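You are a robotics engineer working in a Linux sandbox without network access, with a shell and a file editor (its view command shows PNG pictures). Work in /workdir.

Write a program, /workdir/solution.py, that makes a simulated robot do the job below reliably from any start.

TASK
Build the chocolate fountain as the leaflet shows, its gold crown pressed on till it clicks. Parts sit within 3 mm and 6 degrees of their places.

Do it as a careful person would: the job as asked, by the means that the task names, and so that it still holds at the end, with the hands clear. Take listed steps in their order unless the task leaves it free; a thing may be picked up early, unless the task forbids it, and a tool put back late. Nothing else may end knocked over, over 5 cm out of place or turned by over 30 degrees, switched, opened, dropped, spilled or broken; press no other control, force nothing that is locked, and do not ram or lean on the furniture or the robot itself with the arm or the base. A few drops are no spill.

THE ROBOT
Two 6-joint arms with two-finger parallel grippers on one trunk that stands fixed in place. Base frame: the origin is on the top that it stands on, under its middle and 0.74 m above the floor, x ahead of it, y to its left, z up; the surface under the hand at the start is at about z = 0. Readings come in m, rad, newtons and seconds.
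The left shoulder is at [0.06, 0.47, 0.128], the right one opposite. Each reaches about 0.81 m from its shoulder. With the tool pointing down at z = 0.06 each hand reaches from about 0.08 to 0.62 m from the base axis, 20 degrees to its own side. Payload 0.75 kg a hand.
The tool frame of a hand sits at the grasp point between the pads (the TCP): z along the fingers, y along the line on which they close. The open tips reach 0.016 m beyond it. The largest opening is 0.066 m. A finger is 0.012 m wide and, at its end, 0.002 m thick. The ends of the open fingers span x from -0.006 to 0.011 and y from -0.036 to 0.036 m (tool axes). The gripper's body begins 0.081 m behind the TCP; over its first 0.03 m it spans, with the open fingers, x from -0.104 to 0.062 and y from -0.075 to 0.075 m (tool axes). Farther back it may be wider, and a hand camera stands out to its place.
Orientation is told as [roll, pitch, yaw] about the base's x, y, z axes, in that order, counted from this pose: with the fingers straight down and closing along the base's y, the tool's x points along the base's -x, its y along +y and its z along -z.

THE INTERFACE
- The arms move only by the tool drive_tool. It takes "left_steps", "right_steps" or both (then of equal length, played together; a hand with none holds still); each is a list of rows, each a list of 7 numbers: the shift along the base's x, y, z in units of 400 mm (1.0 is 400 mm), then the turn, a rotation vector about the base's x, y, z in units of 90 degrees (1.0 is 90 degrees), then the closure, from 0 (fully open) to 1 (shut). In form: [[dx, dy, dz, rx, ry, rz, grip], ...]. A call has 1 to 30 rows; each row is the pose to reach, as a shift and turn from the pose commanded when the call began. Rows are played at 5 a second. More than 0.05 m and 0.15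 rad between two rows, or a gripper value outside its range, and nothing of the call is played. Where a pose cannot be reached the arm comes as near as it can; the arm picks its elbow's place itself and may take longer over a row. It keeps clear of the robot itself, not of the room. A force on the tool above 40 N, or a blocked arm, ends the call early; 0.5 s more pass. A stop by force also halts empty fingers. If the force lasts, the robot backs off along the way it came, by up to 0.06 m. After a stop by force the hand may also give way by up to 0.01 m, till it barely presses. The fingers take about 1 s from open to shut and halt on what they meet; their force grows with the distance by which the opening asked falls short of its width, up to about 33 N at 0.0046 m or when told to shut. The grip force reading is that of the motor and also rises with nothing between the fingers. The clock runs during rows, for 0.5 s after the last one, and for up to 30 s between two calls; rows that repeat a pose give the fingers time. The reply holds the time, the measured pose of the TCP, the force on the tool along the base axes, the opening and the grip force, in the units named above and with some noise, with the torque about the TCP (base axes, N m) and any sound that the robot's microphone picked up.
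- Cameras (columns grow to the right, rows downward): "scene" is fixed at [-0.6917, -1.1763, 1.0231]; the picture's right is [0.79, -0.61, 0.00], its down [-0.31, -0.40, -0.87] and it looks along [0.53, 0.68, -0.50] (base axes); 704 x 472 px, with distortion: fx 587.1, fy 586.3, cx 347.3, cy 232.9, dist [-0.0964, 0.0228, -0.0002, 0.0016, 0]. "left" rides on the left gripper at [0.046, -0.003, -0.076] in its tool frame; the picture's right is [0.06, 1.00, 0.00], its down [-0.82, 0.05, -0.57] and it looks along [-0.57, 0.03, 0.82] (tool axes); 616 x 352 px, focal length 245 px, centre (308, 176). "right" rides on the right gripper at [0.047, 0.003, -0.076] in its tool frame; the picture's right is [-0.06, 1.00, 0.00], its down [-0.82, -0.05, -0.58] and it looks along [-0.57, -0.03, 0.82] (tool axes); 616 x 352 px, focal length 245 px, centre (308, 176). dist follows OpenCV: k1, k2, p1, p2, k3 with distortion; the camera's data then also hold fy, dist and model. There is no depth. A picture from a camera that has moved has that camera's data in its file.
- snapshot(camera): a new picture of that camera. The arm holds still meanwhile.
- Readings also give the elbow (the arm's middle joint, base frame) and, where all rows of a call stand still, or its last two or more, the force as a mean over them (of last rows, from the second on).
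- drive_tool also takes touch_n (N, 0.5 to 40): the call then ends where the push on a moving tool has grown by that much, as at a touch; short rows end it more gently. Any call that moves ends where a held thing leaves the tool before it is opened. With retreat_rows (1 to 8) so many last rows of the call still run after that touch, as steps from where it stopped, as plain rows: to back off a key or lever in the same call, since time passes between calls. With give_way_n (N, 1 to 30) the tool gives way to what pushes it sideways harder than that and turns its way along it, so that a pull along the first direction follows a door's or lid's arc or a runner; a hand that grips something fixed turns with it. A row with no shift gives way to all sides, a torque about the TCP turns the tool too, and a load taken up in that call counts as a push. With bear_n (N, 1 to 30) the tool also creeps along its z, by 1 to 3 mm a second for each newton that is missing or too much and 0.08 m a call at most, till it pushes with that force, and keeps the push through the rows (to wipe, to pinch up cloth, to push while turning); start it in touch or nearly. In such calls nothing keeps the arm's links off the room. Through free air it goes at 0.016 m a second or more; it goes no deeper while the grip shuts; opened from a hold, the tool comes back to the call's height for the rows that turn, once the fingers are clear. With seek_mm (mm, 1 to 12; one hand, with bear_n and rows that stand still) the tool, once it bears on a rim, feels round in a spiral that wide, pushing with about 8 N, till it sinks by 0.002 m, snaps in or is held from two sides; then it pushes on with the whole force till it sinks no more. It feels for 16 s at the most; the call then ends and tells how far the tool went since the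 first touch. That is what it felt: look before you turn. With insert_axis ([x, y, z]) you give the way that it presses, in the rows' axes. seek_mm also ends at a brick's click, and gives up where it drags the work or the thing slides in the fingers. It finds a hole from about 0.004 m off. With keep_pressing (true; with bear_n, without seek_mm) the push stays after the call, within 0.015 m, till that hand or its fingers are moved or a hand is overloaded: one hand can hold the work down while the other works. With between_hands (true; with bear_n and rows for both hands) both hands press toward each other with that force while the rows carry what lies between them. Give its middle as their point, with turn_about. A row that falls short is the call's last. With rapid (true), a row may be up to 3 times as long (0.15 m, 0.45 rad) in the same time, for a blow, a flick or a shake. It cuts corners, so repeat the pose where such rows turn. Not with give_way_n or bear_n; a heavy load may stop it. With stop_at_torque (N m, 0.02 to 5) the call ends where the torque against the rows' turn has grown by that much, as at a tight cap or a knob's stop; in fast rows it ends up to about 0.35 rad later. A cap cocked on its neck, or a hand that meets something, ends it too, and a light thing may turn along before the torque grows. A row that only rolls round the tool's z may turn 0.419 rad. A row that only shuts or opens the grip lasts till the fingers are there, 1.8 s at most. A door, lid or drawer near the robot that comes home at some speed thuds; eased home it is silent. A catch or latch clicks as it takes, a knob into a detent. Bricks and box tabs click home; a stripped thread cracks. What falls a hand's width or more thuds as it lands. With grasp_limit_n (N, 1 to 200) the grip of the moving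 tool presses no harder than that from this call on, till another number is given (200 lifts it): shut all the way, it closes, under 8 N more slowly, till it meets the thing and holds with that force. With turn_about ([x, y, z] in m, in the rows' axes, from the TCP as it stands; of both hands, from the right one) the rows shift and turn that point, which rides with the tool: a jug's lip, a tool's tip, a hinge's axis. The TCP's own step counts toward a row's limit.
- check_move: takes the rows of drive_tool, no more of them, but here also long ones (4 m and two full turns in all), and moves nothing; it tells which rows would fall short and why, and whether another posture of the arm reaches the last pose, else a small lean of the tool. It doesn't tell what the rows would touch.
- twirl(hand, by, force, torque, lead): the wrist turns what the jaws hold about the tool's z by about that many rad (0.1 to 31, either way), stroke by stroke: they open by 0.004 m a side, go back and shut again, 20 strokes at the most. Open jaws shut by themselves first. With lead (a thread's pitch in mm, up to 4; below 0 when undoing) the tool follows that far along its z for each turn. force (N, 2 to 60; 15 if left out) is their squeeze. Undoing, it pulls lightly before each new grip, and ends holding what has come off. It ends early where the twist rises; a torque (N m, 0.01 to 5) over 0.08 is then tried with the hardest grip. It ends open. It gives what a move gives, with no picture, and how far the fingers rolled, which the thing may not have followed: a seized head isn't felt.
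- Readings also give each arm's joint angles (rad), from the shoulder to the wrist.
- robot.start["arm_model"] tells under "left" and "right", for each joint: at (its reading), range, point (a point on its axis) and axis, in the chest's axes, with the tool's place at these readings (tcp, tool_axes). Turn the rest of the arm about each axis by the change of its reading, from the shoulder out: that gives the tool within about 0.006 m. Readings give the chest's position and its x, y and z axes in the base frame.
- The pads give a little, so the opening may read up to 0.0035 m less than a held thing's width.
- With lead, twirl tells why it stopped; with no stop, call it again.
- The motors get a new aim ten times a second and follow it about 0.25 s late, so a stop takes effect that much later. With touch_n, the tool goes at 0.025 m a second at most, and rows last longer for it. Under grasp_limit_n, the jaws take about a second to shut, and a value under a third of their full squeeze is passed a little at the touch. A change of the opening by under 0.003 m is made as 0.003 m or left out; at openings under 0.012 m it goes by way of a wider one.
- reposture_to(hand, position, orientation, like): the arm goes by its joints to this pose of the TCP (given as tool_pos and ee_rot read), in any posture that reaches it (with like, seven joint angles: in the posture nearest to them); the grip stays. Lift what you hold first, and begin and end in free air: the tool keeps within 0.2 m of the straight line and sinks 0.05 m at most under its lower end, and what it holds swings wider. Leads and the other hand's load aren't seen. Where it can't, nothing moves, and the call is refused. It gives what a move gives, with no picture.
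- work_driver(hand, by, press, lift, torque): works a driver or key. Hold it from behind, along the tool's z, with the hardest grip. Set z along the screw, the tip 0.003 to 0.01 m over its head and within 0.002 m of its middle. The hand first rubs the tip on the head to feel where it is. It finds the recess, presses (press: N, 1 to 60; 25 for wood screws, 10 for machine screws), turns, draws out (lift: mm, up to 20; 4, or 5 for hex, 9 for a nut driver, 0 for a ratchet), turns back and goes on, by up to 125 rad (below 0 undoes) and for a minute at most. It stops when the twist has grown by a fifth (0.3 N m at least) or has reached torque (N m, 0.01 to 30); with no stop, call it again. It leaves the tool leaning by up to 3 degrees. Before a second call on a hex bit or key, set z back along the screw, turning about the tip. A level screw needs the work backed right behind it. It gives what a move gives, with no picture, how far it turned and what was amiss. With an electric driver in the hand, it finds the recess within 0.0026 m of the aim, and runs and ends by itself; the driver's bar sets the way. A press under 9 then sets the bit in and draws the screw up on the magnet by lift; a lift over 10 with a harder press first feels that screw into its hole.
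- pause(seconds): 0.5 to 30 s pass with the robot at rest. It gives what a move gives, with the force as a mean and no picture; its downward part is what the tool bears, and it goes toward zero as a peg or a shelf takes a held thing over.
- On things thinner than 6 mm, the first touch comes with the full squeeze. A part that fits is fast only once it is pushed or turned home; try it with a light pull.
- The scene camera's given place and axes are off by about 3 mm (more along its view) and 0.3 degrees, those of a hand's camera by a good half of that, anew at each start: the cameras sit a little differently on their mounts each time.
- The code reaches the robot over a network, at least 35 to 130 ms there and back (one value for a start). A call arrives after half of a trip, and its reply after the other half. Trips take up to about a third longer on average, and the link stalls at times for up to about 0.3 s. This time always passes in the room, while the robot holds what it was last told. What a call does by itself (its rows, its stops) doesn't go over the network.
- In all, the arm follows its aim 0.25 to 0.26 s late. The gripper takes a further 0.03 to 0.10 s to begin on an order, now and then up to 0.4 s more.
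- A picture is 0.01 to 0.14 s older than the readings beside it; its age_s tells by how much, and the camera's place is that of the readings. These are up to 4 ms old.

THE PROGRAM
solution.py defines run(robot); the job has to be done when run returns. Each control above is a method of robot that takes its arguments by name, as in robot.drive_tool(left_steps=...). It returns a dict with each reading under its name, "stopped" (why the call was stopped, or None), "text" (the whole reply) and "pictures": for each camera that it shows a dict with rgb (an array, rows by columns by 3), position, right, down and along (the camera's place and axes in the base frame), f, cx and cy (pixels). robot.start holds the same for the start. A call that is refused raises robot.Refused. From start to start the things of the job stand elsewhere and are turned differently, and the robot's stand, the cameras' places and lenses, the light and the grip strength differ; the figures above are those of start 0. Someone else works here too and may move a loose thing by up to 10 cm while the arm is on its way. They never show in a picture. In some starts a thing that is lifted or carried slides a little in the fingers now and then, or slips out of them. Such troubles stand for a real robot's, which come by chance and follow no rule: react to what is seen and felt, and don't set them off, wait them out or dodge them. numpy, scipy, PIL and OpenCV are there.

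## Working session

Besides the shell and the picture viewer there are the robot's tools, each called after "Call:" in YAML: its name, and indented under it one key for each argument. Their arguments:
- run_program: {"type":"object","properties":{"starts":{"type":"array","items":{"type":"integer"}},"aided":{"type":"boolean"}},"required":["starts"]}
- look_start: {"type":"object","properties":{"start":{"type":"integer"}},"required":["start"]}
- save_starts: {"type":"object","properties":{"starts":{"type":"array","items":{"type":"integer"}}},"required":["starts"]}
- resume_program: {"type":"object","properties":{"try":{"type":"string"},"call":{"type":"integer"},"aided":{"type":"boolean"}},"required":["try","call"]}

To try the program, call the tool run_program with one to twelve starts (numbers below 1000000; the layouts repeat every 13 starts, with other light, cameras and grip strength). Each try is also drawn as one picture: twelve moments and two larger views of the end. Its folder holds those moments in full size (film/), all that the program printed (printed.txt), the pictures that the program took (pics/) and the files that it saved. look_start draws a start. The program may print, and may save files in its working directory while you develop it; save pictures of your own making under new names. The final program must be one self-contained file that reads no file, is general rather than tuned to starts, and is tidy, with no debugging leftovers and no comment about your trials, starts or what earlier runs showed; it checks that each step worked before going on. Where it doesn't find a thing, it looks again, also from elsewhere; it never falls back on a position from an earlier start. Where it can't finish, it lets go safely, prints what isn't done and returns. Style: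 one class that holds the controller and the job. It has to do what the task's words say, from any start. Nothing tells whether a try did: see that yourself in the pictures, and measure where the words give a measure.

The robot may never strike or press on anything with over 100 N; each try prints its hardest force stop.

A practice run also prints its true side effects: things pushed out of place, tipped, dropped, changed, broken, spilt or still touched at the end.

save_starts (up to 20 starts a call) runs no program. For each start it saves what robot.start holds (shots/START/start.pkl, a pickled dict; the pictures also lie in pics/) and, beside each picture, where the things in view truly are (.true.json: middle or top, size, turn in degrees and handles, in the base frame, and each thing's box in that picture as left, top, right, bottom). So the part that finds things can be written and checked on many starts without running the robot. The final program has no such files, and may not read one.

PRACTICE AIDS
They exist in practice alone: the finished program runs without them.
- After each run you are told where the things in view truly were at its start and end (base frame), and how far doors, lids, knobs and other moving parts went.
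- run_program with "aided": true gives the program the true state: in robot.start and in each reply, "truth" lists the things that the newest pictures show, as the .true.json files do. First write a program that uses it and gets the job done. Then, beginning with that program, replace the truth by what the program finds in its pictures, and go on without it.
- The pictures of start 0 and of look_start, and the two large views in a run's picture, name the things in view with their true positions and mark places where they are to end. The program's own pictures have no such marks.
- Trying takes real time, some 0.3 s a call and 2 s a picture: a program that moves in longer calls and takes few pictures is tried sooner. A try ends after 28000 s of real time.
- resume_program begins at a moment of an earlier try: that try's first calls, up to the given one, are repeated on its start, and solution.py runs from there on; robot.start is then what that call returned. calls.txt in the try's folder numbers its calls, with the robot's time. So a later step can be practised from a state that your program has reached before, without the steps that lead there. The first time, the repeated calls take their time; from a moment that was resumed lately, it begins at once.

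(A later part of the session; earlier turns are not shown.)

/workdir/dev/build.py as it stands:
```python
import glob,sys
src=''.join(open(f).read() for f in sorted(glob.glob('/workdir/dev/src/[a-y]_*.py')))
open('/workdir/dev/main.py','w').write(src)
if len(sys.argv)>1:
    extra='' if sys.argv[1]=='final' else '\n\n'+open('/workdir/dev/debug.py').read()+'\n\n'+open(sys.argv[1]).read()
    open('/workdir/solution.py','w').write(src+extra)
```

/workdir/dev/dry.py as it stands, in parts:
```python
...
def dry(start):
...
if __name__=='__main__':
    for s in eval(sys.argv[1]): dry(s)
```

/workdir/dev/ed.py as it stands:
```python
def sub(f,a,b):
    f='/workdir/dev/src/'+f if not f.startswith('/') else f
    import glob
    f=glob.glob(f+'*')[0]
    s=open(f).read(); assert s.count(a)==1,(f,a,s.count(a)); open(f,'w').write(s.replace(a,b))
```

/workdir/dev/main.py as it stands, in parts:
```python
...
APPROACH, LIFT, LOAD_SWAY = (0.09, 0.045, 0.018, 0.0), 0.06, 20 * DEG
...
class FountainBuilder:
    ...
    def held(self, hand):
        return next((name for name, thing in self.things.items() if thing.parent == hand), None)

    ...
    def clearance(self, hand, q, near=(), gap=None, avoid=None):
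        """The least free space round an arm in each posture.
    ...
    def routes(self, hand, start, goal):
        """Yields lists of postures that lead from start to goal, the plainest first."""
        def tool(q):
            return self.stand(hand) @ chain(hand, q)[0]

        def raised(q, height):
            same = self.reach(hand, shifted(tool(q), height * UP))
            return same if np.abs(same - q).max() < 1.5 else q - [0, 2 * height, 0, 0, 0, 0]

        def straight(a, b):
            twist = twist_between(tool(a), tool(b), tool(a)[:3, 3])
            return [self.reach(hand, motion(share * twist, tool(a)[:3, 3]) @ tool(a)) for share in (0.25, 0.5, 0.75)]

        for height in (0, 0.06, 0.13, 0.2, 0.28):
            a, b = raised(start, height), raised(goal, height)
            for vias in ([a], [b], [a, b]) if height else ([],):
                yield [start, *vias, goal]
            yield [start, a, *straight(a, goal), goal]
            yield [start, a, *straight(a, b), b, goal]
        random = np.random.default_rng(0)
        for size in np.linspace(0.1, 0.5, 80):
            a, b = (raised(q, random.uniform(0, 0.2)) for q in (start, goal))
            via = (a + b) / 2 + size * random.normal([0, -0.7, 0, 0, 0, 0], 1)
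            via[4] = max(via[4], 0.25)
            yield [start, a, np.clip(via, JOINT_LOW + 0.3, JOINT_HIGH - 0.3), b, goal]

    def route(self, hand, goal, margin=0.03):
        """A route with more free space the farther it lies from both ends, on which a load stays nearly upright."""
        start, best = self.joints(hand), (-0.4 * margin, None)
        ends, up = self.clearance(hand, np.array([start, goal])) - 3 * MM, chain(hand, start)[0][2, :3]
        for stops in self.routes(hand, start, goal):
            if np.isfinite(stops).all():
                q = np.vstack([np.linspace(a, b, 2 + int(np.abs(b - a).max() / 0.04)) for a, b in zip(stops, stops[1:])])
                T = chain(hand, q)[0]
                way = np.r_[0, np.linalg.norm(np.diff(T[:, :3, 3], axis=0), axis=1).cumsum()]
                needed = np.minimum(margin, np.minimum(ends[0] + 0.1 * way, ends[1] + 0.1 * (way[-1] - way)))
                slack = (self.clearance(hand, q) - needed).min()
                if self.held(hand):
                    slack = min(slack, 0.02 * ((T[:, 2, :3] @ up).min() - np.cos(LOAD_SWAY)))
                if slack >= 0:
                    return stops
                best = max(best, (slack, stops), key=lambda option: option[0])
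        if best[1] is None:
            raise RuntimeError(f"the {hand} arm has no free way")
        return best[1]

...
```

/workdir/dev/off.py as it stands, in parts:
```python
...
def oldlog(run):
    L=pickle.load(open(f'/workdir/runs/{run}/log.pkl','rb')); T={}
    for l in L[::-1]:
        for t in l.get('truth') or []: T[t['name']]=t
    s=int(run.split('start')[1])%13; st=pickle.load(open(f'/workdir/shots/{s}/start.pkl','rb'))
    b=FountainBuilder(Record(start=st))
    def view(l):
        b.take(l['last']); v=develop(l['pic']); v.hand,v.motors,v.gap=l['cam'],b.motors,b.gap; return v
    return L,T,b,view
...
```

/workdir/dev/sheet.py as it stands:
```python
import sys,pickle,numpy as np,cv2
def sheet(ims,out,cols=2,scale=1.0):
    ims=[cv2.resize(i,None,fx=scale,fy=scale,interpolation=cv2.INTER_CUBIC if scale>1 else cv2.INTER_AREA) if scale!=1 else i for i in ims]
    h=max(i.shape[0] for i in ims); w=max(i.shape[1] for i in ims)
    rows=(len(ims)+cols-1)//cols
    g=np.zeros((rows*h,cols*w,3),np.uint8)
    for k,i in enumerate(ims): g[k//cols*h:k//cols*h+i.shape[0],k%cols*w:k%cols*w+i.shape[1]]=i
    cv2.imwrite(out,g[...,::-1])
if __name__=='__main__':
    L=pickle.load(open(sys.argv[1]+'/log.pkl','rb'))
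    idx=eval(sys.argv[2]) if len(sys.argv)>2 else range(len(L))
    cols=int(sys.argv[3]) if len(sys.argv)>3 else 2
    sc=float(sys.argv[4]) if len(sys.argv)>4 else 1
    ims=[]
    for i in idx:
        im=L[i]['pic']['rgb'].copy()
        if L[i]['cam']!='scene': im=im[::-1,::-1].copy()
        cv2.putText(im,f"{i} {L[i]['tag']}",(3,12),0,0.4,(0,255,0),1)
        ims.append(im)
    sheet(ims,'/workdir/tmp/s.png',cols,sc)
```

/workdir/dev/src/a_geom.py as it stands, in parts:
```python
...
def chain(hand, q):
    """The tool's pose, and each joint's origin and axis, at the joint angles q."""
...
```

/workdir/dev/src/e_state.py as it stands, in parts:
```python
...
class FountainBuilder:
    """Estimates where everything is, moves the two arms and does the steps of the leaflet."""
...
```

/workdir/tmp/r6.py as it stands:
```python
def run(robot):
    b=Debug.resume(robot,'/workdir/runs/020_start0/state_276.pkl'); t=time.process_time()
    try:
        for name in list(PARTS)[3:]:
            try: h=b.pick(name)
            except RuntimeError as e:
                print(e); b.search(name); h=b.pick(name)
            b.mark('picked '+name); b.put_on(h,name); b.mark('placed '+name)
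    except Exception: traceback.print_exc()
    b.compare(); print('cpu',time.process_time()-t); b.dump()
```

```bash
cd /workdir && python3 - <<'E'
import sys; sys.path.insert(0,'dev')
from ed import sub
sub('f_','''        for height in (0, 0.06, 0.13, 0.2, 0.28):
            a, b = raised(start, height), raised(goal, height)
            for vias in ([a], [b], [a, b]) if height else ([],):
                yield [start, *vias, goal]
            yield [start, a, *straight(a, goal), goal]
            yield [start, a, *straight(a, b), b, goal]
''','''        def length(stops):
            return np.linalg.norm(np.diff(tool(stops)[:, :3, 3], axis=0), axis=1).sum() + 0.02 * len(stops)

        starts, goals = ([[]] + [[raised(q, height)] for height in (0.06, 0.13, 0.2, 0.28)] for q in (start, goal))
        plain = [np.array([start, *a, *middle, *b, goal]) for a, b in itertools.product(starts, goals)
                 for middle in ([], straight([start, *a][-1], [*b, goal][0]))]
        yield from sorted((stops for stops in plain if np.isfinite(stops).all()), key=length)
''')
sub('f_','''            if np.isfinite(stops).all():
                q = np.vstack([np.linspace(a, b, 2 + int(np.abs(b - a).max() / 0.04)) for a, b in zip(stops, stops[1:])])
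                T = chain(hand, q)[0]
                way = np.r_[0, np.linalg.norm(np.diff(T[:, :3, 3], axis=0), axis=1).cumsum()]
                needed = np.minimum(margin, np.minimum(ends[0] + 0.1 * way, ends[1] + 0.1 * (way[-1] - way)))
                slack = (self.clearance(hand, q) - needed).min()
                if self.held(hand):
                    slack = min(slack, 0.02 * ((T[:, 2, :3] @ up).min() - np.cos(LOAD_SWAY)))
                if slack >= 0:
                    return stops
                best = max(best, (slack, stops), key=lambda option: option[0])
''','''            q = np.vstack([np.linspace(a, b, 2 + int(np.abs(b - a).max() / 0.04)) for a, b in zip(stops, stops[1:])])
            T = chain(hand, q)[0]
            way = np.r_[0, np.linalg.norm(np.diff(T[:, :3, 3], axis=0), axis=1).cumsum()]
            needed = np.minimum(margin, np.minimum(ends[0] + 0.1 * way, ends[1] + 0.1 * (way[-1] - way)))
            slack = (self.clearance(hand, q) - needed).min()
            if self.held(hand):
                slack = min(slack, 0.02 * ((T[:, 2, :3] @ up).min() - np.cos(LOAD_SWAY)))
            if slack >= 0:
                return stops
            best = max(best, (slack, stops), key=lambda option: option[0])
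''')
sub('/workdir/dev/dry.py','''        s.T=T
''','''        s.T=T
        if start==8: T.update({k:v for k,v in oldlog('006_start8')[1].items() if k not in T})
''')
sub('/workdir/dev/dry.py','''    for s in eval(sys.argv[1]): dry(s)''','''    for s in eval(sys.argv[1]):
        try: dry(s)
        except KeyError as e: print(s,'missing',e)''')
sub('/workdir/dev/off.py','''    b=FountainBuilder(Record(start=st))''','''    b=FountainBuilder(Record(start=st))''')
E
python3 dev/build.py; (OMP_NUM_THREADS=1 python3 dev/dry.py "[0,5,8,9]" > tmp/d0.txt 2>&1 & OMP_NUM_THREADS=1 python3 dev/dry.py "range(10,13)" > tmp/d1.txt 2>&1; wait); cat tmp/d0.txt tmp/d1.txt | cut -c1-230
```

```text
0 basin       left  t30 sp 53 r364 [ 49   5 132 -47  31  88] [57 26 83 -3 41  6] 2s z330 c77|2s z330 c71|2s z181 c53|3s z239 c32 SWAY2|3s z330 c46 1.8s
0 auger       left  t42 sp 33 r145 [  -6  -16  141   25   90 -149] [ 59  17  84 -15  39  23] 2s z330 c72|2s z201 c43|2s z201 c53|6s z243 c33 SWAY15|2s z330 c47 0.9s
0 column      left  t62 sp 59 r272 [109  11 131 -53  83 146] [ 67  19 100 -82  32 100] 2s z330 c64|6s z247 c37|2s z181 c49|6s z422 c36 SWAY1|2s z330 c46|2s z274 c34 1.4s
0 large tier  right t54 sp 34 r367 [  29   27  108   49   79 -138] [ 46  19  96  61  33 -79] 5s z330 c33|2s z180 c33|2s z180 c65|4s z459 c32 SWAY15|5s z330 c41 1.0s
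0 medium tier right t46 sp 44 r251 [   2    8  134   43   70 -145] [ 52  15  90  21  32 -28] 2s z330 c41|2s z194 c36|2s z180 c70|4s z381 c37 SWAY19|2s z330 c35 0.8s
0 small tier  right t42 sp 30 r520 [ 25  25 104  60  31 -90] [55 15 82  5 42 -8] 2s z330 c51|2s z237 c33|2s z180 c63|4s z378 c46 SWAY2|2s z330 c35 0.8s
0 crown       left  t50 sp 30 r476 [  82   18  123 -108   23  129] [55 11 85  7 34 -9] 2s z330 c44|2s z276 c69|2s z181 c41|6s z313 c30 SWAY4|2s z330 c41 0.7s
0 guide       right t50 sp 36 r462 [   5   35   91   51   75 -124] [55 10 83  7 36 -9] 2s z330 c45|2s z283 c44|2s z180 c76|3s z379 c33 SWAY19|2s z330 c49|2s z302 c43 0.8s
5 basin       left  t35 sp 39 r441 [ 53  17 116 -52  36  93] [60 32 74 -7 39 12] 2s z330 c77|2s z330 c57|2s z180 c39|3s z239 c32 SWAY3|3s z330 c46 1.6s
5 auger       left  t49 sp 65 r291 [  -4  -19  148   66   48 -109] [ 50  27  71  41  49 -59] 2s z330 c72|3s z233 c40|2s z200 c53|2s z245 c34 SWAY1|2s z330 c35 0.6s
5 column      right t54 sp 33 r598 [ 68  31  91  71  31 -93] [ 42  13 103  65  36 -86] 2s z330 c31|2s z180 c44|5s z180 c42|3s z423 c36 SWAY3|2s z330 c36|2s z266 c34 1.1s
5 large tier  right t46 sp 47 r318 [  26   20  114   37   79 -143] [ 45  12 102  42  32 -59] 2s z330 c34|2s z196 c32|2s z180 c69|7s z384 c34 SWAY1|5s z330 c43 1.0s
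5 medium tier right t46 sp 29 r163 [ -17    9  133   15   82 -168] [ 48   8 100  28  31 -38] 2s z330 c43|2s z202 c31|2s z180 c61|6s z381 c33 SWAY2|2s z330 c35 1.1s
5 small tier  right t42 sp 47 r425 [  -5   13  125   71   33 -109] [ 46   9  89  27  46 -42] 2s z330 c55|2s z237 c33|2s z180 c73|3s z378 c48 SWAY3|5s z330 c34 0.6s
5 crown       right t42 sp 43 r467 [  21   20  114   64   37 -104] [53  7 87 -1 44  1] 2s z330 c51|2s z273 c43|2s z180 c66|4s z374 c37 SWAY5|2s z330 c31 0.8s
5 guide       right t42 sp 46 r618 [ 27  39  78  42  33 -63] [53  6 85 -1 47  1] 2s z330 c54|3s z311 c42|2s z180 c70|3s z320 c34 SWAY2|2s z330 c37|2s z302 c48 0.7s
8 basin       left  t30 sp 58 r257 [ 65  -8 148 -47  40 110] [ 59  14 102  -6  34  10] 2s z330 c77|2s z330 c77|2s z181 c62|3s z239 c32 SWAY5|5s z330 c44 0.9s
8 auger       left  t35 sp 29 r285 [  7 -27 146 -31  34  52] [ 55   7  95  10  44 -18] 2s z330 c46|2s z205 c46|2s z201 c48|6s z244 c34 SWAY1|2s z330 c46 1.2s
8 column      left  t54 sp 30 r381 [ 46  21 109 -52  79 131] [ 72  10 107 -66  42  93] 2s z330 c48|3s z312 c32|2s z181 c30|3s z423 c35 SWAY8|2s z330 c43|2s z274 c34 1.4s
8 large tier  left  t46 sp 41 r662 [ 80  43  72 -10  19  12] [ 66   6 109 -43  30  60] 2s z330 c34|4s z293 c31|2s z163 c41|3s z384 c32 SWAY1|2s z330 c59 0.8s
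8 medium tier right t46 sp 44 r246 [ -13    7  136   43   69 -145] [ 62  18  86   8  31 -11] 5s z330 c30|2s z229 c77|2s z180 c70|6s z381 c49 SWAY2|2s z330 c41 1.0s
8 small tier  right t50 sp 34 r577 [  25   40   81   61   52 -102] [ 61  15  85   9  30 -12] 2s z330 c64|5s z237 c31|2s z180 c66|4s z377 c43 SWAY7|5s z330 c38 1.1s
8 crown       right t50 sp 30 r510 [   5   40   82   53   72 -117] [ 61  15  80   8  36 -10] 2s z330 c51|2s z265 c36|2s z180 c62|3s z373 c37 SWAY16|2s z330 c41 0.6s
8 guide       right t50 sp 36 r453 [  31   35   91   50   77 -126] [ 61  14  78   8  38 -10] 2s z330 c51|3s z295 c34|2s z180 c76|4s z379 c34 SWAY15|2s z330 c48|2s z302 c43 1.4s
9 basin       left  t30 sp 58 r368 [ 46   6 130 -47  34  91] [53 19 95 -1 36  1] 2s z330 c77|2s z330 c77|2s z181 c62|3s z219 c32 SWAY4|2s z330 c37 0.8s
9 auger       left  t35 sp 35 r250 [ -1 -38 152   1  30  -2] [ 59  14  85 -21  51  38] 2s z330 c73|2s z222 c49|2s z201 c48|2s z250 c34 SWAY1|2s z330 c44 0.6s
9 column      left  t58 sp 38 r398 [ 23  24 105 -56  81 131] [ 66  14 105 -74  37  97] 2s z330 c64|3s z312 c35|2s z181 c47|3s z422 c36 SWAY11|2s z330 c44|2s z275 c35 1.0s
9 large tier  right t54 sp 34 r408 [  25   31  100   51   80 -134] [ 51  25  85  54  32 -69] 5s z330 c30|2s z180 c35|2s z180 c57|3s z381 c31 SWAY6|5s z330 c44 0.9s
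9 medium tier right t50 sp 37 r243 [ -15    4  145   56   64 -146] [ 53  22  80  31  33 -41] 2s z330 c52|2s z198 c36|2s z180 c69|3s z391 c54 SWAY14|2s z330 c31 1.2s
9 small tier  right t50 sp 33 r576 [ 46  38  84 -63  49 102] [58 20 79  2 32 -3] 2s z330 c53|2s z233 c35|2s z180 c33|4s z377 c40 SWAY9|2s z330 c36 0.8s
9 crown       right t50 sp 28 r655 [ 36  47  69  56  35 -78] [58 20 73  2 38 -3] 2s z330 c52|5s z265 c34|2s z163 c51|4s z373 c30 SWAY3|2s z330 c47 1.0s
9 guide       right t50 sp 36 r466 [ 42  36  88 -51  76 124] [ 61  19  71 -10  41  13] 2s z330 c49|5s z295 c31|2s z180 c68|4s z379 c34 SWAY17|2s z330 c51|2s z293 c36 1.0s
10 basin       left  t30 sp 32 r404 [ 31  11 122  44  34 -86] [57 26 83 -3 41  6] 2s z330 c77|2s z330 c47|2s z181 c32|3s z219 c32 SWAY4|2s z330 c34 1.8s
10 auger       left  t42 sp 40 r210 [ 57 -27 149 -46  69 116] [57 16 85 -5 37  8] 2s z330 c72|2s z207 c47|2s z201 c53|3s z244 c34 SWAY13|2s z330 c47 0.8s
10 column      left  t66 sp 53 r338 [ 44  21 119 -59  85 142] [ 67  19 102 -93  34 111] 2s z330 c64|5s z247 c36|2s z181 c49|4s z421 c36 SWAY15|2s z330 c48|2s z274 c34 1.2s
10 large tier  right t54 sp 33 r374 [  46   24  114   56   72 -136] [ 46  19  96  61  33 -79] 5s z330 c34|2s z180 c34|2s z180 c48|3s z381 c38 SWAY5|5s z330 c40 1.0s
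10 medium tier right t46 sp 44 r217 [   6    1  145   46   66 -146] [ 52  15  90  21  32 -28] 2s z330 c40|2s z195 c36|2s z180 c70|4s z381 c39 SWAY18|2s z330 c34 0.8s
10 small tier  right t50 sp 34 r424 [  17   33   94   47   80 -131] [ 52  12  89  23  32 -30] 2s z330 c51|2s z237 c33|2s z180 c71|7s z377 c32 SWAY1|2s z330 c38 1.0s
10 crown       right t50 sp 30 r493 [  -7   39   84   52   74 -120] [55 11 85  7 34 -9] 2s z330 c55|2s z265 c40|2s z180 c62|3s z373 c37 SWAY18|2s z330 c42 0.6s
10 guide       right t50 sp 36 r264 [ 25  11 134 -47  70 146] [58 10 83 -7 36  8] 2s z330 c52|2s z295 c38|2s z180 c76|6s z379 c34 SWAY4|2s z330 c50|2s z294 c35 0.9s
11 basin       left  t30 sp 58 r394 [ 52  10 125 -45  34  87] [57 26 83 -3 41  6] 2s z330 c77|2s z330 c77|2s z181 c62|3s z219 c32 SWAY3|3s z330 c45 1.6s
11 auger       left  t42 sp 33 r170 [ -15  -22  146   36   82 -134] [ 51  18  82  24  43 -36] 2s z330 c72|3s z225 c49|2s z201 c53|2s z243 c34 SWAY14|2s z330 c38 0.6s
11 column      left  t66 sp 53 r375 [ 43  22 115 -64  81 138] [ 67  19 102 -93  34 111] 2s z330 c38|2s z247 c37|2s z181 c47|3s z421 c34 SWAY14|2s z330 c47|2s z274 c35 1.4s
11 large tier  right t54 sp 34 r384 [  13   29  103   48   82 -137] [ 46  19  96  61  33 -79] 5s z330 c34|2s z180 c31|2s z180 c65|4s z383 c41 SWAY11|5s z330 c40 0.9s
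11 medium tier right t46 sp 40 r340 [ -19   24  108   37   80 -141] [ 52  15  90  21  32 -28] 2s z330 c40|2s z194 c36|2s z180 c40|6s z381 c49 SWAY2|2s z330 c35 1.1s
11 small tier  right t50 sp 34 r568 [  11   41   79   59   58 -105] [ 52  12  89  23  32 -30] 2s z330 c50|5s z237 c32|2s z180 c71|4s z377 c42 SWAY7|2s z330 c41 0.7s
11 crown       right t50 sp 30 r595 [ 26  41  80  63  46 -98] [55 11 85  7 34 -9] 2s z330 c54|2s z265 c34|2s z163 c62|4s z373 c37 SWAY6|2s z330 c41 0.8s
11 guide       right t50 sp 36 r258 [  39    8  138   51   67 -146] [55 10 83  7 36 -9] 2s z330 c52|2s z295 c44|2s z180 c76|6s z379 c34 SWAY2|2s z330 c48|2s z302 c35 1.0s
12 basin       left  t30 sp 58 r239 [ 76  -9 149 -45  45 117] [ 65  18  96 -28  46  59] 2s z330 c77|2s z330 c77|2s z181 c62|3s z182 c32 SWAY2|2s z330 c46 0.7s
12 auger       left  t35 sp 31 r245 [  1 -39 153  -9  32  14] [ 51   9  92  23  51 -42] 2s z330 c73|2s z223 c49|2s z201 c48|6s z245 c34 SWAY1|2s z330 c39 1.1s
12 column      left  t54 sp 41 r352 [ 41  17 114 -51  79 134] [ 72  10 107 -66  42  93] 2s z330 c39|2s z252 c31|2s z181 c45|3s z423 c36 SWAY9|2s z330 c42|2s z275 c34 1.3s
12 large tier  right t54 sp 34 r381 [  36   29  104   48   81 -137] [ 53  22  91  58  35 -77] 6s z330 c30|2s z180 c33|2s z180 c65|7s z383 c34 SWAY1|5s z330 c45 1.0s
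12 medium tier right t46 sp 44 r494 [ 26  36  85 -50  71 116] [64 18 86 -6 31  8] 2s z330 c45|2s z194 c36|2s z180 c70|3s z381 c48 SWAY15|2s z330 c33 0.7s
12 small tier  right t50 sp 34 r490 [  23   38   84   52   75 -120] [ 61  15  85   9  30 -12] 2s z330 c48|5s z237 c30|2s z180 c71|4s z377 c34 SWAY15|2s z330 c33 1.1s
12 crown       right t50 sp 30 r314 [ 58  23 114 -39  80 146] [64 15 80 -5 36  7] 2s z330 c54|2s z265 c43|2s z180 c62|6s z373 c37 SWAY3|2s z330 c41 0.8s
12 guide       right t42 sp  8 r140 [ 57   3 139 -12  78 169] [64 18 68 -3 52  5] 2s z330 c52|2s z295 c43|2s z180 c76|6s z388 c34 SWAY7|2s z330 c37|2s z302 c44 1.2s
```

```bash
cd /workdir && python3 dev/build.py tmp/r6.py
```

```text
(no output)
```

Call:
resume_program:
  try: "020_start0"
  call: 276
  aided: true

```text
start 0: the program ran to its end; ended at 610 s after 364 calls; force stops 0; side effects: none; picture: runs/024_start0/film.png
truly, at the start (base frame, m): fountain basin middle [0.345, 0.249, 0.018], turned -85.0 degrees; auger middle [0.189, 0.402, 0.093], turned -88.0 degrees; fountain column middle [0.132, 0.208, 0.078], turned 180.0 degrees; large fountain tier middle [0.279, -0.175, 0.017], turned -81.0 degrees; medium fountain tier middle [0.271, -0.334, 0.016], turned 89.0 degrees; small fountain tier middle [0.485, -0.17, 0.014], turned -71.0 degrees; auger guide middle [0.483, -0.284, 0.017], turned -136.0 degrees; fountain crown middle [0.2, 0.016, 0.013], turned 160.0 degrees; fountain base middle [0.375, 0.0, 0.058], turned -90.0 degrees; fountain leaflet middle [0.56, 0.327, 0.133], turned -91.0 degrees; auger holder middle [0.189, 0.402, 0.017], turned -88.0 degrees
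truly, at the end (base frame, m): fountain basin middle [0.375, 0.0, 0.088], turned -139.0 degrees; fountain column middle [0.375, 0.0, 0.152], turned 101.0 degrees; large fountain tier middle [0.375, 0.0, 0.129], turned -162.0 degrees; medium fountain tier middle [0.375, 0.0, 0.166], turned -164.0 degrees; small fountain tier middle [0.376, 0.0, 0.199], turned -80.0 degrees; auger guide middle [0.375, -0.001, 0.244], turned 167.0 degrees; fountain crown middle [0.375, 0.0, 0.233], turned 155.0 degrees; fountain base middle [0.375, 0.0, 0.058], turned -90.0 degrees; fountain leaflet middle [0.56, 0.327, 0.133], turned -91.0 degrees
MARK picked large tier call 298 t=308.9
MARK placed large tier call 350 t=358.0
MARK picked medium tier call 370 t=378.9
MARK placed medium tier call 422 t=425.2
MARK picked small tier call 445 t=447.5
MARK placed small tier call 497 t=489.1
MARK picked crown call 517 t=509.9
MARK placed crown call 559 t=544.2
MARK picked guide call 579 t=564.6
MARK placed guide call 640 t=609.4
   base [371.5  -0.9   0. ] err [-3.5 -0.9 -0.5] tilt 0.0/0 yaw 178/-90.0
   large tier [371.7  -1.3 111.6] err [-3.3 -1.3 -0.4] tilt 0.1/0 yaw -70/-162.0
   crown [372.1  -1.2 219.9] err [-2.9 -1.2 -0.1] tilt 0.1/0 yaw -3/155.0
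   medium tier [372.   -2.  149.6] err [-3.  -2.  -0.9] tilt 0.1/0 yaw 101/-164.0
   basin [371.5  -1.7  69.6] err [-3.5 -1.7 -0.9] tilt 0.1/0 yaw -54/-139.0
   holder [184.9 400.6   0. ] err [-1.1 -0.4 -0.5] tilt 0.0/0 yaw -0/-90.0
   small tier [372.4  -1.6 184.6] err [-3.6 -1.5 -0.4] tilt 0.2/0 yaw -10/-80.0
   guide [371.7  -2.4 227.1] err [-3.  -0.8  0.1] tilt 2.3/0 yaw -55/167.0
   column [371.9  -1.4  73.5] err [-2.9 -1.4 -1. ] tilt 0.2/0 yaw -79/101.0
   auger [371.6  -1.2 101.5] err [-3.3 -1.2 -1. ] tilt 0.1/0 yaw -33/-32.0
   leaflet [560. 325.] -2.0 [0.56, 0.327, 0.133] -91.0
cpu 48.075251604
```

View /workdir/runs/024_start0/film.png

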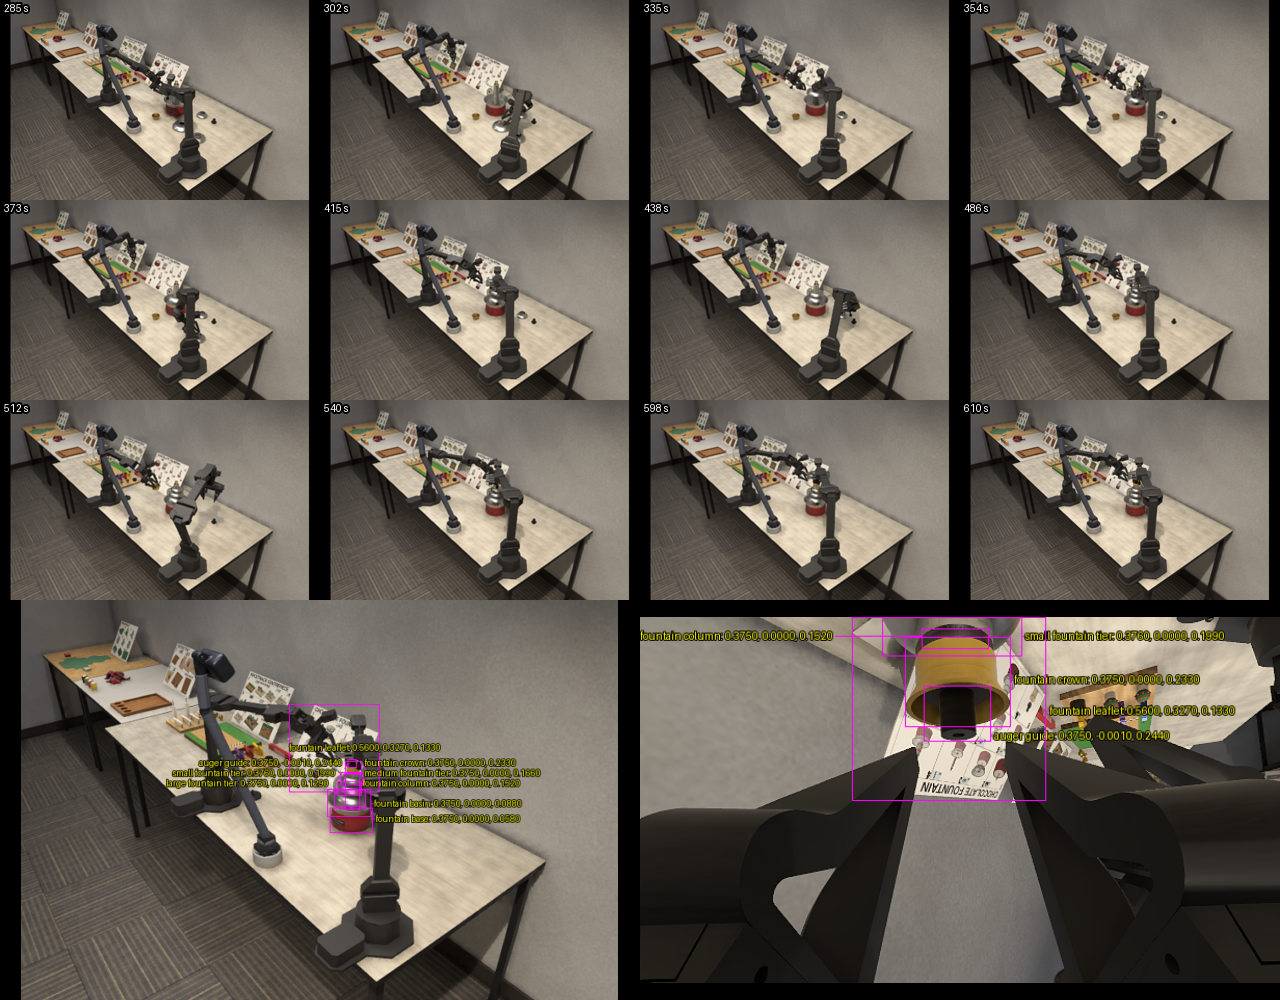

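```bash
cd /workdir; grep -v "    fit " runs/024_start0/log.txt | cut -c1-215 | sed -n '1,400p' | awk '/PLAN large/,/MARK placed large/' ; echo ......; grep -v "    fit " runs/024_start0/log.txt | cut -c1-215 | awk '/PLAN crown/,0'
```

```text
PLAN large tier right tilt 54 yaw 150 space 34 q [  30.8   28.9  104.1   45.5   83.7 -140.1]
  drive 280 right cmd [0. 0. 0.]  got [-0.1 -1.   0.1] [-0.1 -0.  -0.1] gap 66.1 F [ 3.6  6.5 -3.3]  
  drive 288 right cmd [-1.  -0.8 -6.2] [ 0.1  1.8 -0.2] got [-2.1 -1.1 -6.3] [ 0.4  2.2 -0.3] gap 66.1 F [-3.8 -0.6  2.5]  
  drive 290 right cmd [-30.4  18.6 -26.1] [-0. -0.  0.] got [-28.6  17.4 -27.7] [-0.4  0.5 -0.2] gap 66.1 F [3.9 1.8 3.3]  
  drive 292 right cmd [-20.5  12.  -14.2] [ 0. -0.  0.] got [-20.9  12.7 -14.9] [-0.2  0.2 -0.1] gap 66.1 F [5.1 1.1 1.2]  
  drive 294 right cmd [-12.3   6.7  -9.6] [ 0. -0.  0.] got [-11.8   6.   -8.9] [-0.  -0.1 -0.1] gap 66.1 F [5.6 2.1 3.3]  
  drive 295 right cmd [0. 0. 0.]  got [-0.8  0.2 -1. ] [0.1 0.  0.1] gap 53.2 F [-0.7 -1.4  0.9]  
  drive 297 right cmd [ 0.  0. 60.] [0. 0. 0.] got [-2.4 -0.6 48.5] [-0.7  1.7 -0. ] gap 53.2 F [-0.9  0.2 -7.6]  
MARK picked large tier call 298
  OBS 308 | h 174.7 aside 2.65 3.35 turn [0.1 0.5]
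  drive 309 right cmd [  2.4   3.  -25. ] [ 0.  0. -0.] got [  2.5   1.9 -21.2] [ 0.3 -0.3 -0.1] gap 53.2 F [1.7 1.1 5.9]  | h 153.6 aside 0.01 1.32 turn [-0.3  0.8]
  drive 310 right cmd [  0.3   1.3 -25. ] [-0.3  0.8  0. ] got [ -0.7   1.8 -25.1] [-0.1  0.8  0.1] gap 53.2 F [1.5 1.2 4.2]  | h 128.5 aside 0.96 -0.49 turn [-0.2 -0. ]
  drive 311 right cmd [  0.9  -0.4 -25. ] [-0. -0.  0.] got [  0.1   0.4 -25.7] [0.  0.  0.1] gap 52.8 F [0.9 1.8 4. ]  | h 102.7 aside 0.91 -0.92 turn [-0.2 -0. ]
  OBS 313 | h 101.8 aside 1.00 0.21 turn [-0.1 -0.1]
  drive 314 right cmd [  0.9   0.2 -20. ] [-0. -0.  0.] got [  1.7  -0.4 -19.4] [-0.3 -0.  -0.3] gap 52.8 F [2.2 1.3 4.5]  | h 82.3 aside -0.67 0.70 turn [ 0.2 -0. ]
  drive 315 right cmd [ -0.6   0.6 -14.2] [ 0. -0.  0.] got [ -0.4  -0.3 -13.3] [ 0.1 -0.1 -0.1] gap 52.8 F [2.1 1.  5. ]  | h 69.0 aside -0.34 0.92 turn [0.1 0. ]
  OBS 317 | h 69.1 aside -0.55 0.71 turn [0.1 0. ]
  drive 318 right cmd [ -0.5   0.6 -10.2] [ 0.  0. -0.] got [  0.8   0.4 -10.6] [ 0.   0.1 -0.1] gap 52.8 F [1.6 1.2 3.8]  | h 58.4 aside -1.32 0.26 turn [ 0.1 -0.1]
  drive 319 right cmd [-1.2  0.2 -7. ] [ 0. -0.  0.] got [-1.1 -0.2 -6.2] [-0.   0.  -0.1] gap 52.8 F [1.8 0.4 4.5]  | h 52.2 aside -0.18 0.50 turn [ 0.1 -0.1]
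  OBS 321 | h 52.4 aside -0.37 0.40 turn [ 0.  -0.1]
  drive 322 right cmd [-0.3  0.4 -5.2] [ 0. -0.  0.] got [-0.3  0.7 -4.8] [-0.  -0.1  0.1] gap 52.8 F [ 1.8 -0.3  5.2]  | h 47.6 aside -0.13 -0.27 turn [ 0. -0.]
  drive 323 right cmd [-0.1 -0.2 -3.8] [ 0. -0.  0.] got [-0.6 -0.6 -4.7] [-0.  -0.  -0.1] gap 52.8 F [1.9 1.  5.2]  | h 43.0 aside 0.43 0.35 turn [ 0. -0.]
  OBS 325 | h 43.1 aside 0.41 0.16 turn [-0. -0.]
  drive 326 right cmd [ 0.2  0.1 -2.4] [-0. -0.  0.] got [ 0.4  0.5 -2.3] [ 0.  -0.   0.1] gap 52.8 F [1.6 0.5 3.8]  | h 40.8 aside -0.00 -0.33 turn [-0. -0.]
  drive 327 right cmd [-0.  -0.2 -1.7] [-0. -0.  0.] got [ 0.2  0.4 -1.7] [-0. -0. -0.] gap 52.8 F [1.8 0.5 4.4]  | h 39.1 aside -0.22 -0.72 turn [-0. -0.]
  OBS 329 | h 39.1 aside -0.19 -0.80 turn [-0. -0.]
  drive 330 right cmd [-0.1 -0.5 -1.2] [-0. -0.  0.] got [-0.4 -0.  -2.1] [ 0.   0.1 -0. ] gap 52.8 F [ 0.  -0.9  4.3]  | h 37.0 aside 0.22 -0.79 turn [-0.  -0.1]
  drive 331 right cmd [ 0.1 -0.5 -1. ] [-0. -0.  0.] got [-0.5 -0.3 -1.3] [0.  0.1 0.1] gap 52.8 F [1.9 1.5 3.6]  | h 35.7 aside 0.74 -0.50 turn [-0.1 -0.2]
  OBS 333 | h 35.8 aside 0.78 -0.45 turn [-0.1 -0.2]
  drive 334 right cmd [-0. -0. -6.] [0. 0. 0.] got [-0.4 -0.5 -4.4] [ 0.1 -0.2 -0. ] gap 52.8 F [2.4 1.7 4.5]  | h 31.4 aside 1.07 0.06 turn [-0.1  0. ]
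  OBS 336 | h 31.5 aside 1.02 0.02 turn [-0.2  0. ]
  drive 337 right cmd [ -0.  -0. -12.] [0. 0. 0.] got [  0.6   0.4 -11.7] [-0.   0.1  0.1] gap 52.8 F [0.7 1.6 4.5]  | h 19.8 aside 0.47 -0.40 turn [-0.1 -0.1]
  OBS 339 | h 19.7 aside 0.53 -0.41 turn [-0.1 -0.1]
  drive 340 right cmd [ -0.  -0. -12.] [0. 0. 0.] got [ -0.6  -0.5 -12.3] [ 0.1 -0.  -0.1] gap 52.8 F [2.  2.  4.3]  | h 7.4 aside 1.11 0.04 turn [-0.2 -0.1]
  OBS 342 | h 7.4 aside 1.08 -0.03 turn [-0.2 -0.1]
  drive 343 right cmd [-0.  -0.  -8.4] [0. 0. 0.] got [ 0.6  0.2 -7.8] [ 0.1 -0.  -0. ] gap 52.8 F [1.  0.7 6.2]  | h -0.5 aside 0.50 -0.20 turn [-0.2 -0.1]
  OBS 345 | h -0.3 aside 0.32 -0.28 turn [-0.3 -0.1]
  drive 346 right cmd [0. 0. 0.]  got [0.  0.2 0.1] [ 0.1 -0.2  0.2] gap 65.8 F [1.7 2.  1.3]  
  drive 347 right cmd [ -9.6 -56.8  39.7] [0. 0. 0.] got [ -8.4 -54.   23.7] [-1.2  1.2 -0.1] gap 65.8 F [ 9.5  9.7 -2.8]  
  drive 348 right cmd [-1.2 -2.8 16. ] [ 1.2 -1.2  0.1] got [-1.2 -3.2 15.6] [ 1.2 -0.8  0.2] gap 65.8 F [ 8.8  9.4 -2.1]  
MARK placed large tier call 350
......
PLAN crown left tilt 50 yaw 308 space 30 q [  82.6   18.   123.2 -106.8   23.6  128.8]
  drive 500 left cmd [0. 0. 0.]  got [ 0.1  0.  -0.1] [-0.1  0.   0.1] gap 65.8 F [-0.8 -0.1  1.2]  
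  drive 506 left cmd [-1.9  0.4 -6.9] [ 0.  0. -0.] got [-3.5 -0.3 -6.6] [-0.2  0.1 -0.3] gap 65.8 F [ 1.  -1.3  4.1]  
  drive 508 left cmd [ 22.5 -26.7 -29.2] [ 0.  0. -0.] got [ 21.  -21.9 -34. ] [ 0.7 -0.  -0.1] gap 65.8 F [-2.6  9.5  2.4]  
  drive 510 left cmd [ 14.  -21.2 -12.5] [ 0.  0. -0.] got [ 14.5 -21.3 -12.7] [-0.1 -0.  -0. ] gap 65.8 F [-3.4  8.6  5.2]  
  drive 512 left cmd [  8.1 -10.9 -11.6] [ 0.  0. -0.] got [  7.8 -11.1 -11.2] [-0.  0. -0.] gap 65.8 F [-1.8  8.3  4.2]  
  drive 513 left cmd [0. 0. 0.]  got [-0.1 -0.7 -0.1] [0.4 0.1 0.1] gap 55.6 F [-2.8  9.7  2.7]  
  drive 515 left cmd [ 0. -0. 60.] [0. 0. 0.] got [-0.5  2.5 41.2] [2.  0.6 0.1] gap 55.6 F [-0.2 -0.3 -6.3]  
  drive 516 left cmd [ 0.5 -2.5 18.8] [-2.  -0.6 -0.1] got [ 1.  -3.9 18.7] [-1.9 -0.7 -0.2] gap 55.3 F [ 0.7 -1.5 -6.6]  
MARK picked crown call 517
  OBS 527 | h 68.0 aside 3.80 -3.81 turn [0.3 0.5]
  drive 528 left cmd [  3.4  -3.4 -17.4] [ 0.  0. -0.] got [  3.8  -3.3 -11.5] [-0.4 -0.3  0. ] gap 55.3 F [ 0.1 -2.7  4.7]  | h 56.4 aside -0.10 -0.34 turn [0.7 0.7]
  drive 529 left cmd [  0.3  -0.7 -14. ] [ 0.7  0.7 -0. ] got [ -0.4  -0.9 -13.8] [ 0.6  0.9 -0. ] gap 55.3 F [ 1.5 -2.4  6.2]  | h 42.7 aside 0.80 0.27 turn [ 0.1 -0.1]
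  OBS 531 | h 42.3 aside 0.98 -0.08 turn [ 0.1 -0.2]
  drive 532 left cmd [ 0.9 -0.1 -9.7] [ 0. -0.  0.] got [  1.5   0.  -11.5] [ 0.2 -0.   0. ] gap 55.3 F [ 1.  -2.   6.2]  | h 30.8 aside -0.58 -0.21 turn [-0.1 -0.1]
  drive 533 left cmd [-0.5 -0.2 -6.3] [-0. -0.  0.] got [-0.1  0.  -6.2] [ 0. -0.  0.] gap 55.3 F [ 1.2 -2.7  4.7]  | h 24.6 aside -0.50 -0.23 turn [-0.1 -0.1]
  OBS 535 | h 24.6 aside -0.65 -0.19 turn [-0.1 -0.1]
  drive 536 left cmd [-0.6 -0.2 -4.4] [-0. -0.  0.] got [-0.1  0.5 -7. ] [0.1 0.1 0. ] gap 55.3 F [ 3.3 -3.4  5.1]  | h 17.6 aside -0.51 -0.79 turn [-0.2 -0.2]
  OBS 538 | h 17.5 aside -0.59 -0.73 turn [-0.2 -0.2]
  drive 539 left cmd [-0.4 -0.4 -2.2] [-0. -0.  0.] got [ 0.3 -0.2 -0.5] [-0.  -0.1  0.1] gap 55.3 F [ 1.9 -2.6  5.2]  | h 17.0 aside -0.98 -0.51 turn [-0.1 -0.1]
  drive 540 left cmd [-0.6 -0.3 -2.1] [-0. -0.  0.] got [-0.2 -0.3 -2.8] [0.1 0.1 0. ] gap 55.3 F [ 3.4 -3.3  6. ]  | h 14.2 aside -0.75 -0.28 turn [-0.2 -0.1]
  drive 541 left cmd [-0.4 -0.2 -1.3] [-0. -0.  0.] got [-0.9 -0.4 -1.8] [ 0.   0.  -0.1] gap 55.3 F [ 1.6 -3.2  4.7]  | h 12.4 aside 0.16 0.09 turn [-0.3 -0.2]
  OBS 543 | h 12.3 aside 0.12 0.02 turn [-0.3 -0.2]
  drive 544 left cmd [ 0.1  0.  -1. ] [-0. -0.  0.] got [ 0.1 -0.2 -0.5] [-0.1 -0.1  0. ] gap 55.3 F [ 2.4 -2.7  4.5]  | h 11.8 aside -0.05 0.30 turn [-0.1 -0.1]
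  drive 545 left cmd [-0.   0.2 -1. ] [-0. -0.  0.] got [-0.5  0.3 -1.1] [0.1 0.1 0. ] gap 55.3 F [ 1.9 -2.1  3.2]  | h 10.7 aside 0.49 -0.06 turn [-0.2 -0.1]
  drive 546 left cmd [-0. -0. -6.] [0. 0. 0.] got [ 0.4 -0.3 -6.6] [0. 0. 0.] gap 55.3 F [ 2.7 -3.2  4.9]  | h 4.1 aside 0.07 0.22 turn [-0.2 -0.1]
  OBS 548 | h 4.1 aside 0.18 -0.02 turn [-0.2 -0.1]
  drive 549 left cmd [-0.  -0.  -5.1] [0. 0. 0.] got [-0.3 -0.3 -3.2] [-0.2 -0.2  0. ] gap 55.3 F [ 3.8 -5.7  7.3]  | h 0.9 aside 0.35 0.41 turn [0.  0.1]
  OBS 551 | h 0.8 aside 0.21 0.44 turn [0.  0.1]
  drive 552 left cmd [-0.  -0.  -1.8] [0. 0. 0.] got [ 0.2 -0.4 -0. ] [-0.1 -0.1  0. ] gap 55.3 F [ 3.9 -6.   9.3]  | h 0.8 aside -0.06 0.93 turn [0.2 0.2]
  OBS 554 | h 0.8 aside -0.09 0.84 turn [0.2 0.2]
  drive 555 left cmd [0. 0. 0.]  got [-0.7  0.4 -1.2] [0.1 0.3 0. ] gap 66.1 F [ 0.7 -1.4  2.1]  
  drive 556 left cmd [-28.5  43.1  47.2] [0. 0. 0.] got [-25.1  37.4  32.1] [ 1.5  0.9 -0. ] gap 66.1 F [  7.2 -10.9   2.3]  
  drive 557 left cmd [-3.4  5.6 15.1] [-1.5 -0.9  0. ] got [-4.4  5.8 14.8] [-1.3 -0.7 -0.1] gap 66.1 F [  7.3 -11.8   5.6]  
MARK placed crown call 559
   ! 560 check_move None ['every row is in reach']
PLAN guide right tilt 50 yaw 112 space 36 q [   5.2   37.8   85.6   47.9   80.7 -126. ]
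  drive 562 right cmd [0. 0. 0.]  got [ 0.1 -0.1 -0.1] [-0.1 -0.1 -0. ] gap 66.1 F [ 0.8 -0.9  1.9]  
  drive 568 right cmd [-1.2  0.7 -8.9] [ 0.8  1.5 -0.1] got [-1.4  1.5 -8.6] [ 0.9  1.4 -0. ] gap 66.1 F [ 1.5 -0.4  3.5]  
  drive 570 right cmd [-13.1  31.2 -29.1] [-0.  0. -0.] got [-13.   28.9 -29. ] [ 0.1  0.4 -0.2] gap 66.1 F [ 3.6 -0.3  2.9]  
  drive 572 right cmd [ -7.9  21.6 -17.4] [-0. -0.  0.] got [ -8.   21.6 -16.9] [-0.  -0.1 -0. ] gap 66.1 F [ 2.9 -1.7  3.9]  
  drive 574 right cmd [ -5.3  12.8 -12. ] [-0. -0.  0.] got [ -4.9  12.4 -12.2] [-0.  0. -0.] gap 66.1 F [ 3.2 -0.4  3.9]  
  drive 575 right cmd [0. 0. 0.]  got [-0.2  0.2 -0.2] [-0.   0.  -0.1] gap 18.5 F [-0.5  0.2  4.7]  
  drive 577 right cmd [-0.  0. 60.] [0. 0. 0.] got [-4.   1.  40.1] [0.  2.7 0.1] gap 18.5 F [-0.2  1.5 -7.2]  
  drive 578 right cmd [ 4.  -1.  19.9] [-0.  -2.7 -0.1] got [ 3.5 -0.4 19.9] [-0.2 -2.6 -0.1] gap 18.5 F [ 1.6  0.6 -6.3]  
MARK picked guide call 579
  OBS 589 | h 44.7 aside -1.01 0.20 turn [ 1.2 -0.8]
  drive 590 right cmd [-1.4 -0.6 -7.1] [ 1.2 -0.8  0. ] got [-0.5 -0.9 -7.2] [ 1.2 -1.  -0.1] gap 18.5 F [ 8.3 13.5  5.3]  | h 37.6 aside -1.14 0.36 turn [0.  0.1]
  drive 591 right cmd [-1.   0.3 -5. ] [ 0.  0. -0.] got [-0.6  0.7 -3.2] [ 0.2  0.1 -0.1] gap 18.5 F [10.5 12.2  5.1]  | h 34.4 aside -0.55 -0.41 turn [-0.1  0.1]
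  OBS 593 | h 34.3 aside -0.46 -0.01 turn [-0.1  0.1]
  drive 594 right cmd [-0.4 -0.  -4. ] [-0.  0.  0.] got [-1.4 -0.2 -5.2] [-0.1  0.1 -0. ] gap 18.5 F [ 9.4 13.7  5.4]  | h 29.1 aside 0.94 0.28 turn [ 0. -0.]
  drive 595 right cmd [ 0.6  0.2 -2.4] [ 0. -0.  0.] got [-0.2 -0.1 -1.3] [-0.  0. -0.] gap 18.5 F [ 9.5 14.   4.4]  | h 27.8 aside 1.12 0.39 turn [ 0. -0.]
  OBS 597 | h 27.6 aside 1.06 0.39 turn [0. 0.]
  drive 598 right cmd [ 0.6  0.2 -2. ] [ 0.  0. -0.] got [ 0.2  0.2 -0.8] [ 0.2 -0.1 -0. ] gap 18.5 F [ 8.1 11.4  5. ]  | h 26.8 aside 0.75 0.08 turn [-0.2  0.1]
  drive 599 right cmd [ 0.4  0.  -1.7] [-0.  0.  0.] got [ 0.1 -0.  -1. ] [ 0.1 -0.1 -0. ] gap 18.5 F [ 7.4 11.   4.9]  | h 25.8 aside 0.58 0.03 turn [-0.3  0.2]
  drive 600 right cmd [ 0.4  0.  -1.4] [-0.  0.  0.] got [-0.4  0.3 -1.9] [0. 0. 0.] gap 18.5 F [ 6.3 12.8  4.4]  | h 23.9 aside 0.98 -0.27 turn [-0.3  0.2]
  OBS 602 | h 24.0 aside 0.91 -0.10 turn [-0.3  0.2]
  drive 603 right cmd [ 0.5 -0.1 -1. ] [-0.  0.  0.] got [0.1 0.  0.3] [ 0.  -0.  -0.1] gap 18.5 F [5.9 9.9 3.7]  | h 24.3 aside 0.79 -0.13 turn [-0.3  0.2]
  drive 604 right cmd [ 0.5 -0.1 -1. ] [-0.  0.  0.] got [ 0.3 -0.1  0.1] [ 0.1 -0.   0.1] gap 18.5 F [ 6.2 10.2  4.9]  | h 24.4 aside 0.49 -0.14 turn [-0.5  0.2]
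  drive 605 right cmd [ 0.3 -0.1 -1. ] [-0.  0.  0.] got [ 0.  -0.3 -0.4] [-0.   0.  -0.1] gap 18.5 F [ 6.1 11.   4.5]  | h 24.0 aside 0.48 0.17 turn [-0.5  0.2]
  drive 606 right cmd [ 0.3  0.1 -1. ] [-0.  0.  0.] got [ 0.4 -0.3 -1.4] [ 0. -0. -0.] gap 18.5 F [ 5.6 12.3  5.1]  | h 22.6 aside 0.07 0.47 turn [-0.5  0.2]
  drive 607 right cmd [ 0.   0.3 -1. ] [-0.  0.  0.] got [ 0.  -0.1 -0.1] [ 0. -0. -0.] gap 18.5 F [5.3 9.4 3.9]  | h 22.5 aside 0.07 0.57 turn [-0.5  0.2]
  drive 608 right cmd [ 0.   0.3 -1. ] [-0.  0.  0.] got [ 0.2  0.1 -0.9] [ 0. -0. -0.] gap 18.5 F [ 5.6 10.4  5.1]  | h 21.6 aside -0.17 0.45 turn [-0.5  0.2]
  OBS 610 | h 21.5 aside -0.23 0.47 turn [-0.5  0.2]
  drive 611 right cmd [-0. -0. -6.] [0. 0. 0.] got [ 0.3  0.2 -4. ] [ 0.2 -0.1 -0. ] gap 18.5 F [4.1 8.9 5.3]  | h 17.5 aside -0.57 0.19 turn [-0.7  0.3]
  OBS 613 | h 17.4 aside -0.63 0.30 turn [-0.7  0.3]
  OBS 616 | h 17.0 aside -0.09 0.37 turn [-0.7  0.3]
  drive 617 right cmd [-0.1  0.2 -2.7] [-0.  0.  0.] got [ 0.1 -0.1 -2.3] [-0.   0.  -0.1] gap 18.5 F [5.2 8.2 5.2]  | h 14.7 aside -0.21 0.49 turn [-0.7  0.3]
  drive 618 right cmd [-0.1  0.3 -2. ] [-0.  0.  0.] got [-0.2 -0.  -1.5] [ 0.1 -0.1 -0. ] gap 18.5 F [5.9 8.6 4.9]  | h 13.2 aside -0.08 0.44 turn [-0.8  0.4]
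  drive 619 right cmd [-0.   0.3 -1.6] [-0.  0.  0.] got [ 0.  -0.2 -1.4] [ 0. -0. -0.] gap 18.5 F [5.8 7.8 5.5]  | h 11.8 aside -0.09 0.65 turn [-0.8  0.4]
  OBS 621 | h 11.8 aside -0.25 0.70 turn [-0.7  0.5]
  drive 622 right cmd [-0.1  0.4 -1.1] [-0.  0.  0.] got [-0.2 -0.2 -0.9] [ 0.  0. -0.] gap 18.5 F [4.8 8.3 4.5]  | h 10.9 aside -0.05 0.91 turn [-0.7  0.5]
  drive 623 right cmd [-0.   0.5 -1. ] [-0.  0.  0.] got [0.2 0.1 0.1] [ 0.1 -0.1 -0. ] gap 18.5 F [3.6 3.7 2.2]  | h 11.0 aside -0.34 0.78 turn [-0.8  0.6]
  drive 624 right cmd [-0.2  0.5 -1. ] [-0.  0.  0.] got [0.1 0.3 0.2] [ 0.1 -0.1 -0. ] gap 18.5 F [5.2 7.1 4.3]  | h 11.2 aside -0.52 0.39 turn [-0.9  0.7]
  drive 625 right cmd [-0.3  0.2 -1. ] [-0.  0.  0.] got [-0.3 -0.3 -2.7] [-0.1  0.1  0.1] gap 18.5 F [4.2 4.9 3.4]  | h 8.5 aside -0.16 0.79 turn [-0.8  0.6]
  OBS 627 | h 8.3 aside -0.11 0.72 turn [-0.8  0.6]
  drive 628 right cmd [-0. -0. -6.] [0. 0. 0.] got [-0.3  0.6 -3.5] [ 0.1 -0.1 -0. ] gap 18.5 F [4.7 6.1 4.9]  | h 4.8 aside 0.17 0.06 turn [-0.9  0.7]
  OBS 630 | h 4.8 aside 0.14 0.07 turn [-0.9  0.7]
  drive 631 right cmd [-0.  -0.  -5.8] [0. 0. 0.] got [ 0.2 -0.1 -3.8] [ 0.3 -0.2 -0. ] gap 18.5 F [5.6 6.9 8. ]  | h 1.0 aside -0.17 -0.01 turn [-1.2  0.9]
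  OBS 633 | h 1.0 aside -0.21 0.03 turn [-1.2  0.9]
  drive 634 right cmd [-0. -0. -2.] [0. 0. 0.] got [ 0.1  0.2 -0.2] [ 0.1 -0.1 -0.1] gap 18.5 F [5.3 6.1 7.4]  | h 0.8 aside -0.39 -0.21 turn [-1.3  1. ]
  OBS 636 | h 2.0 aside 0.57 1.48 turn [ 5.3 -3.1]
  drive 637 right cmd [0. 0. 0.]  got [ 0.2 -0.1 -0. ] [-0.1 -0.1 -0. ] gap 34.3 F [1.5 1.  1.4]  
  drive 638 right cmd [-30.  -46.4  43. ] [0. 0. 0.] got [-29.1 -41.3  32.6] [-0.9  0.5  0.2] gap 34.3 F [ 7.7 11.2  3.2]  
MARK placed guide call 640
```

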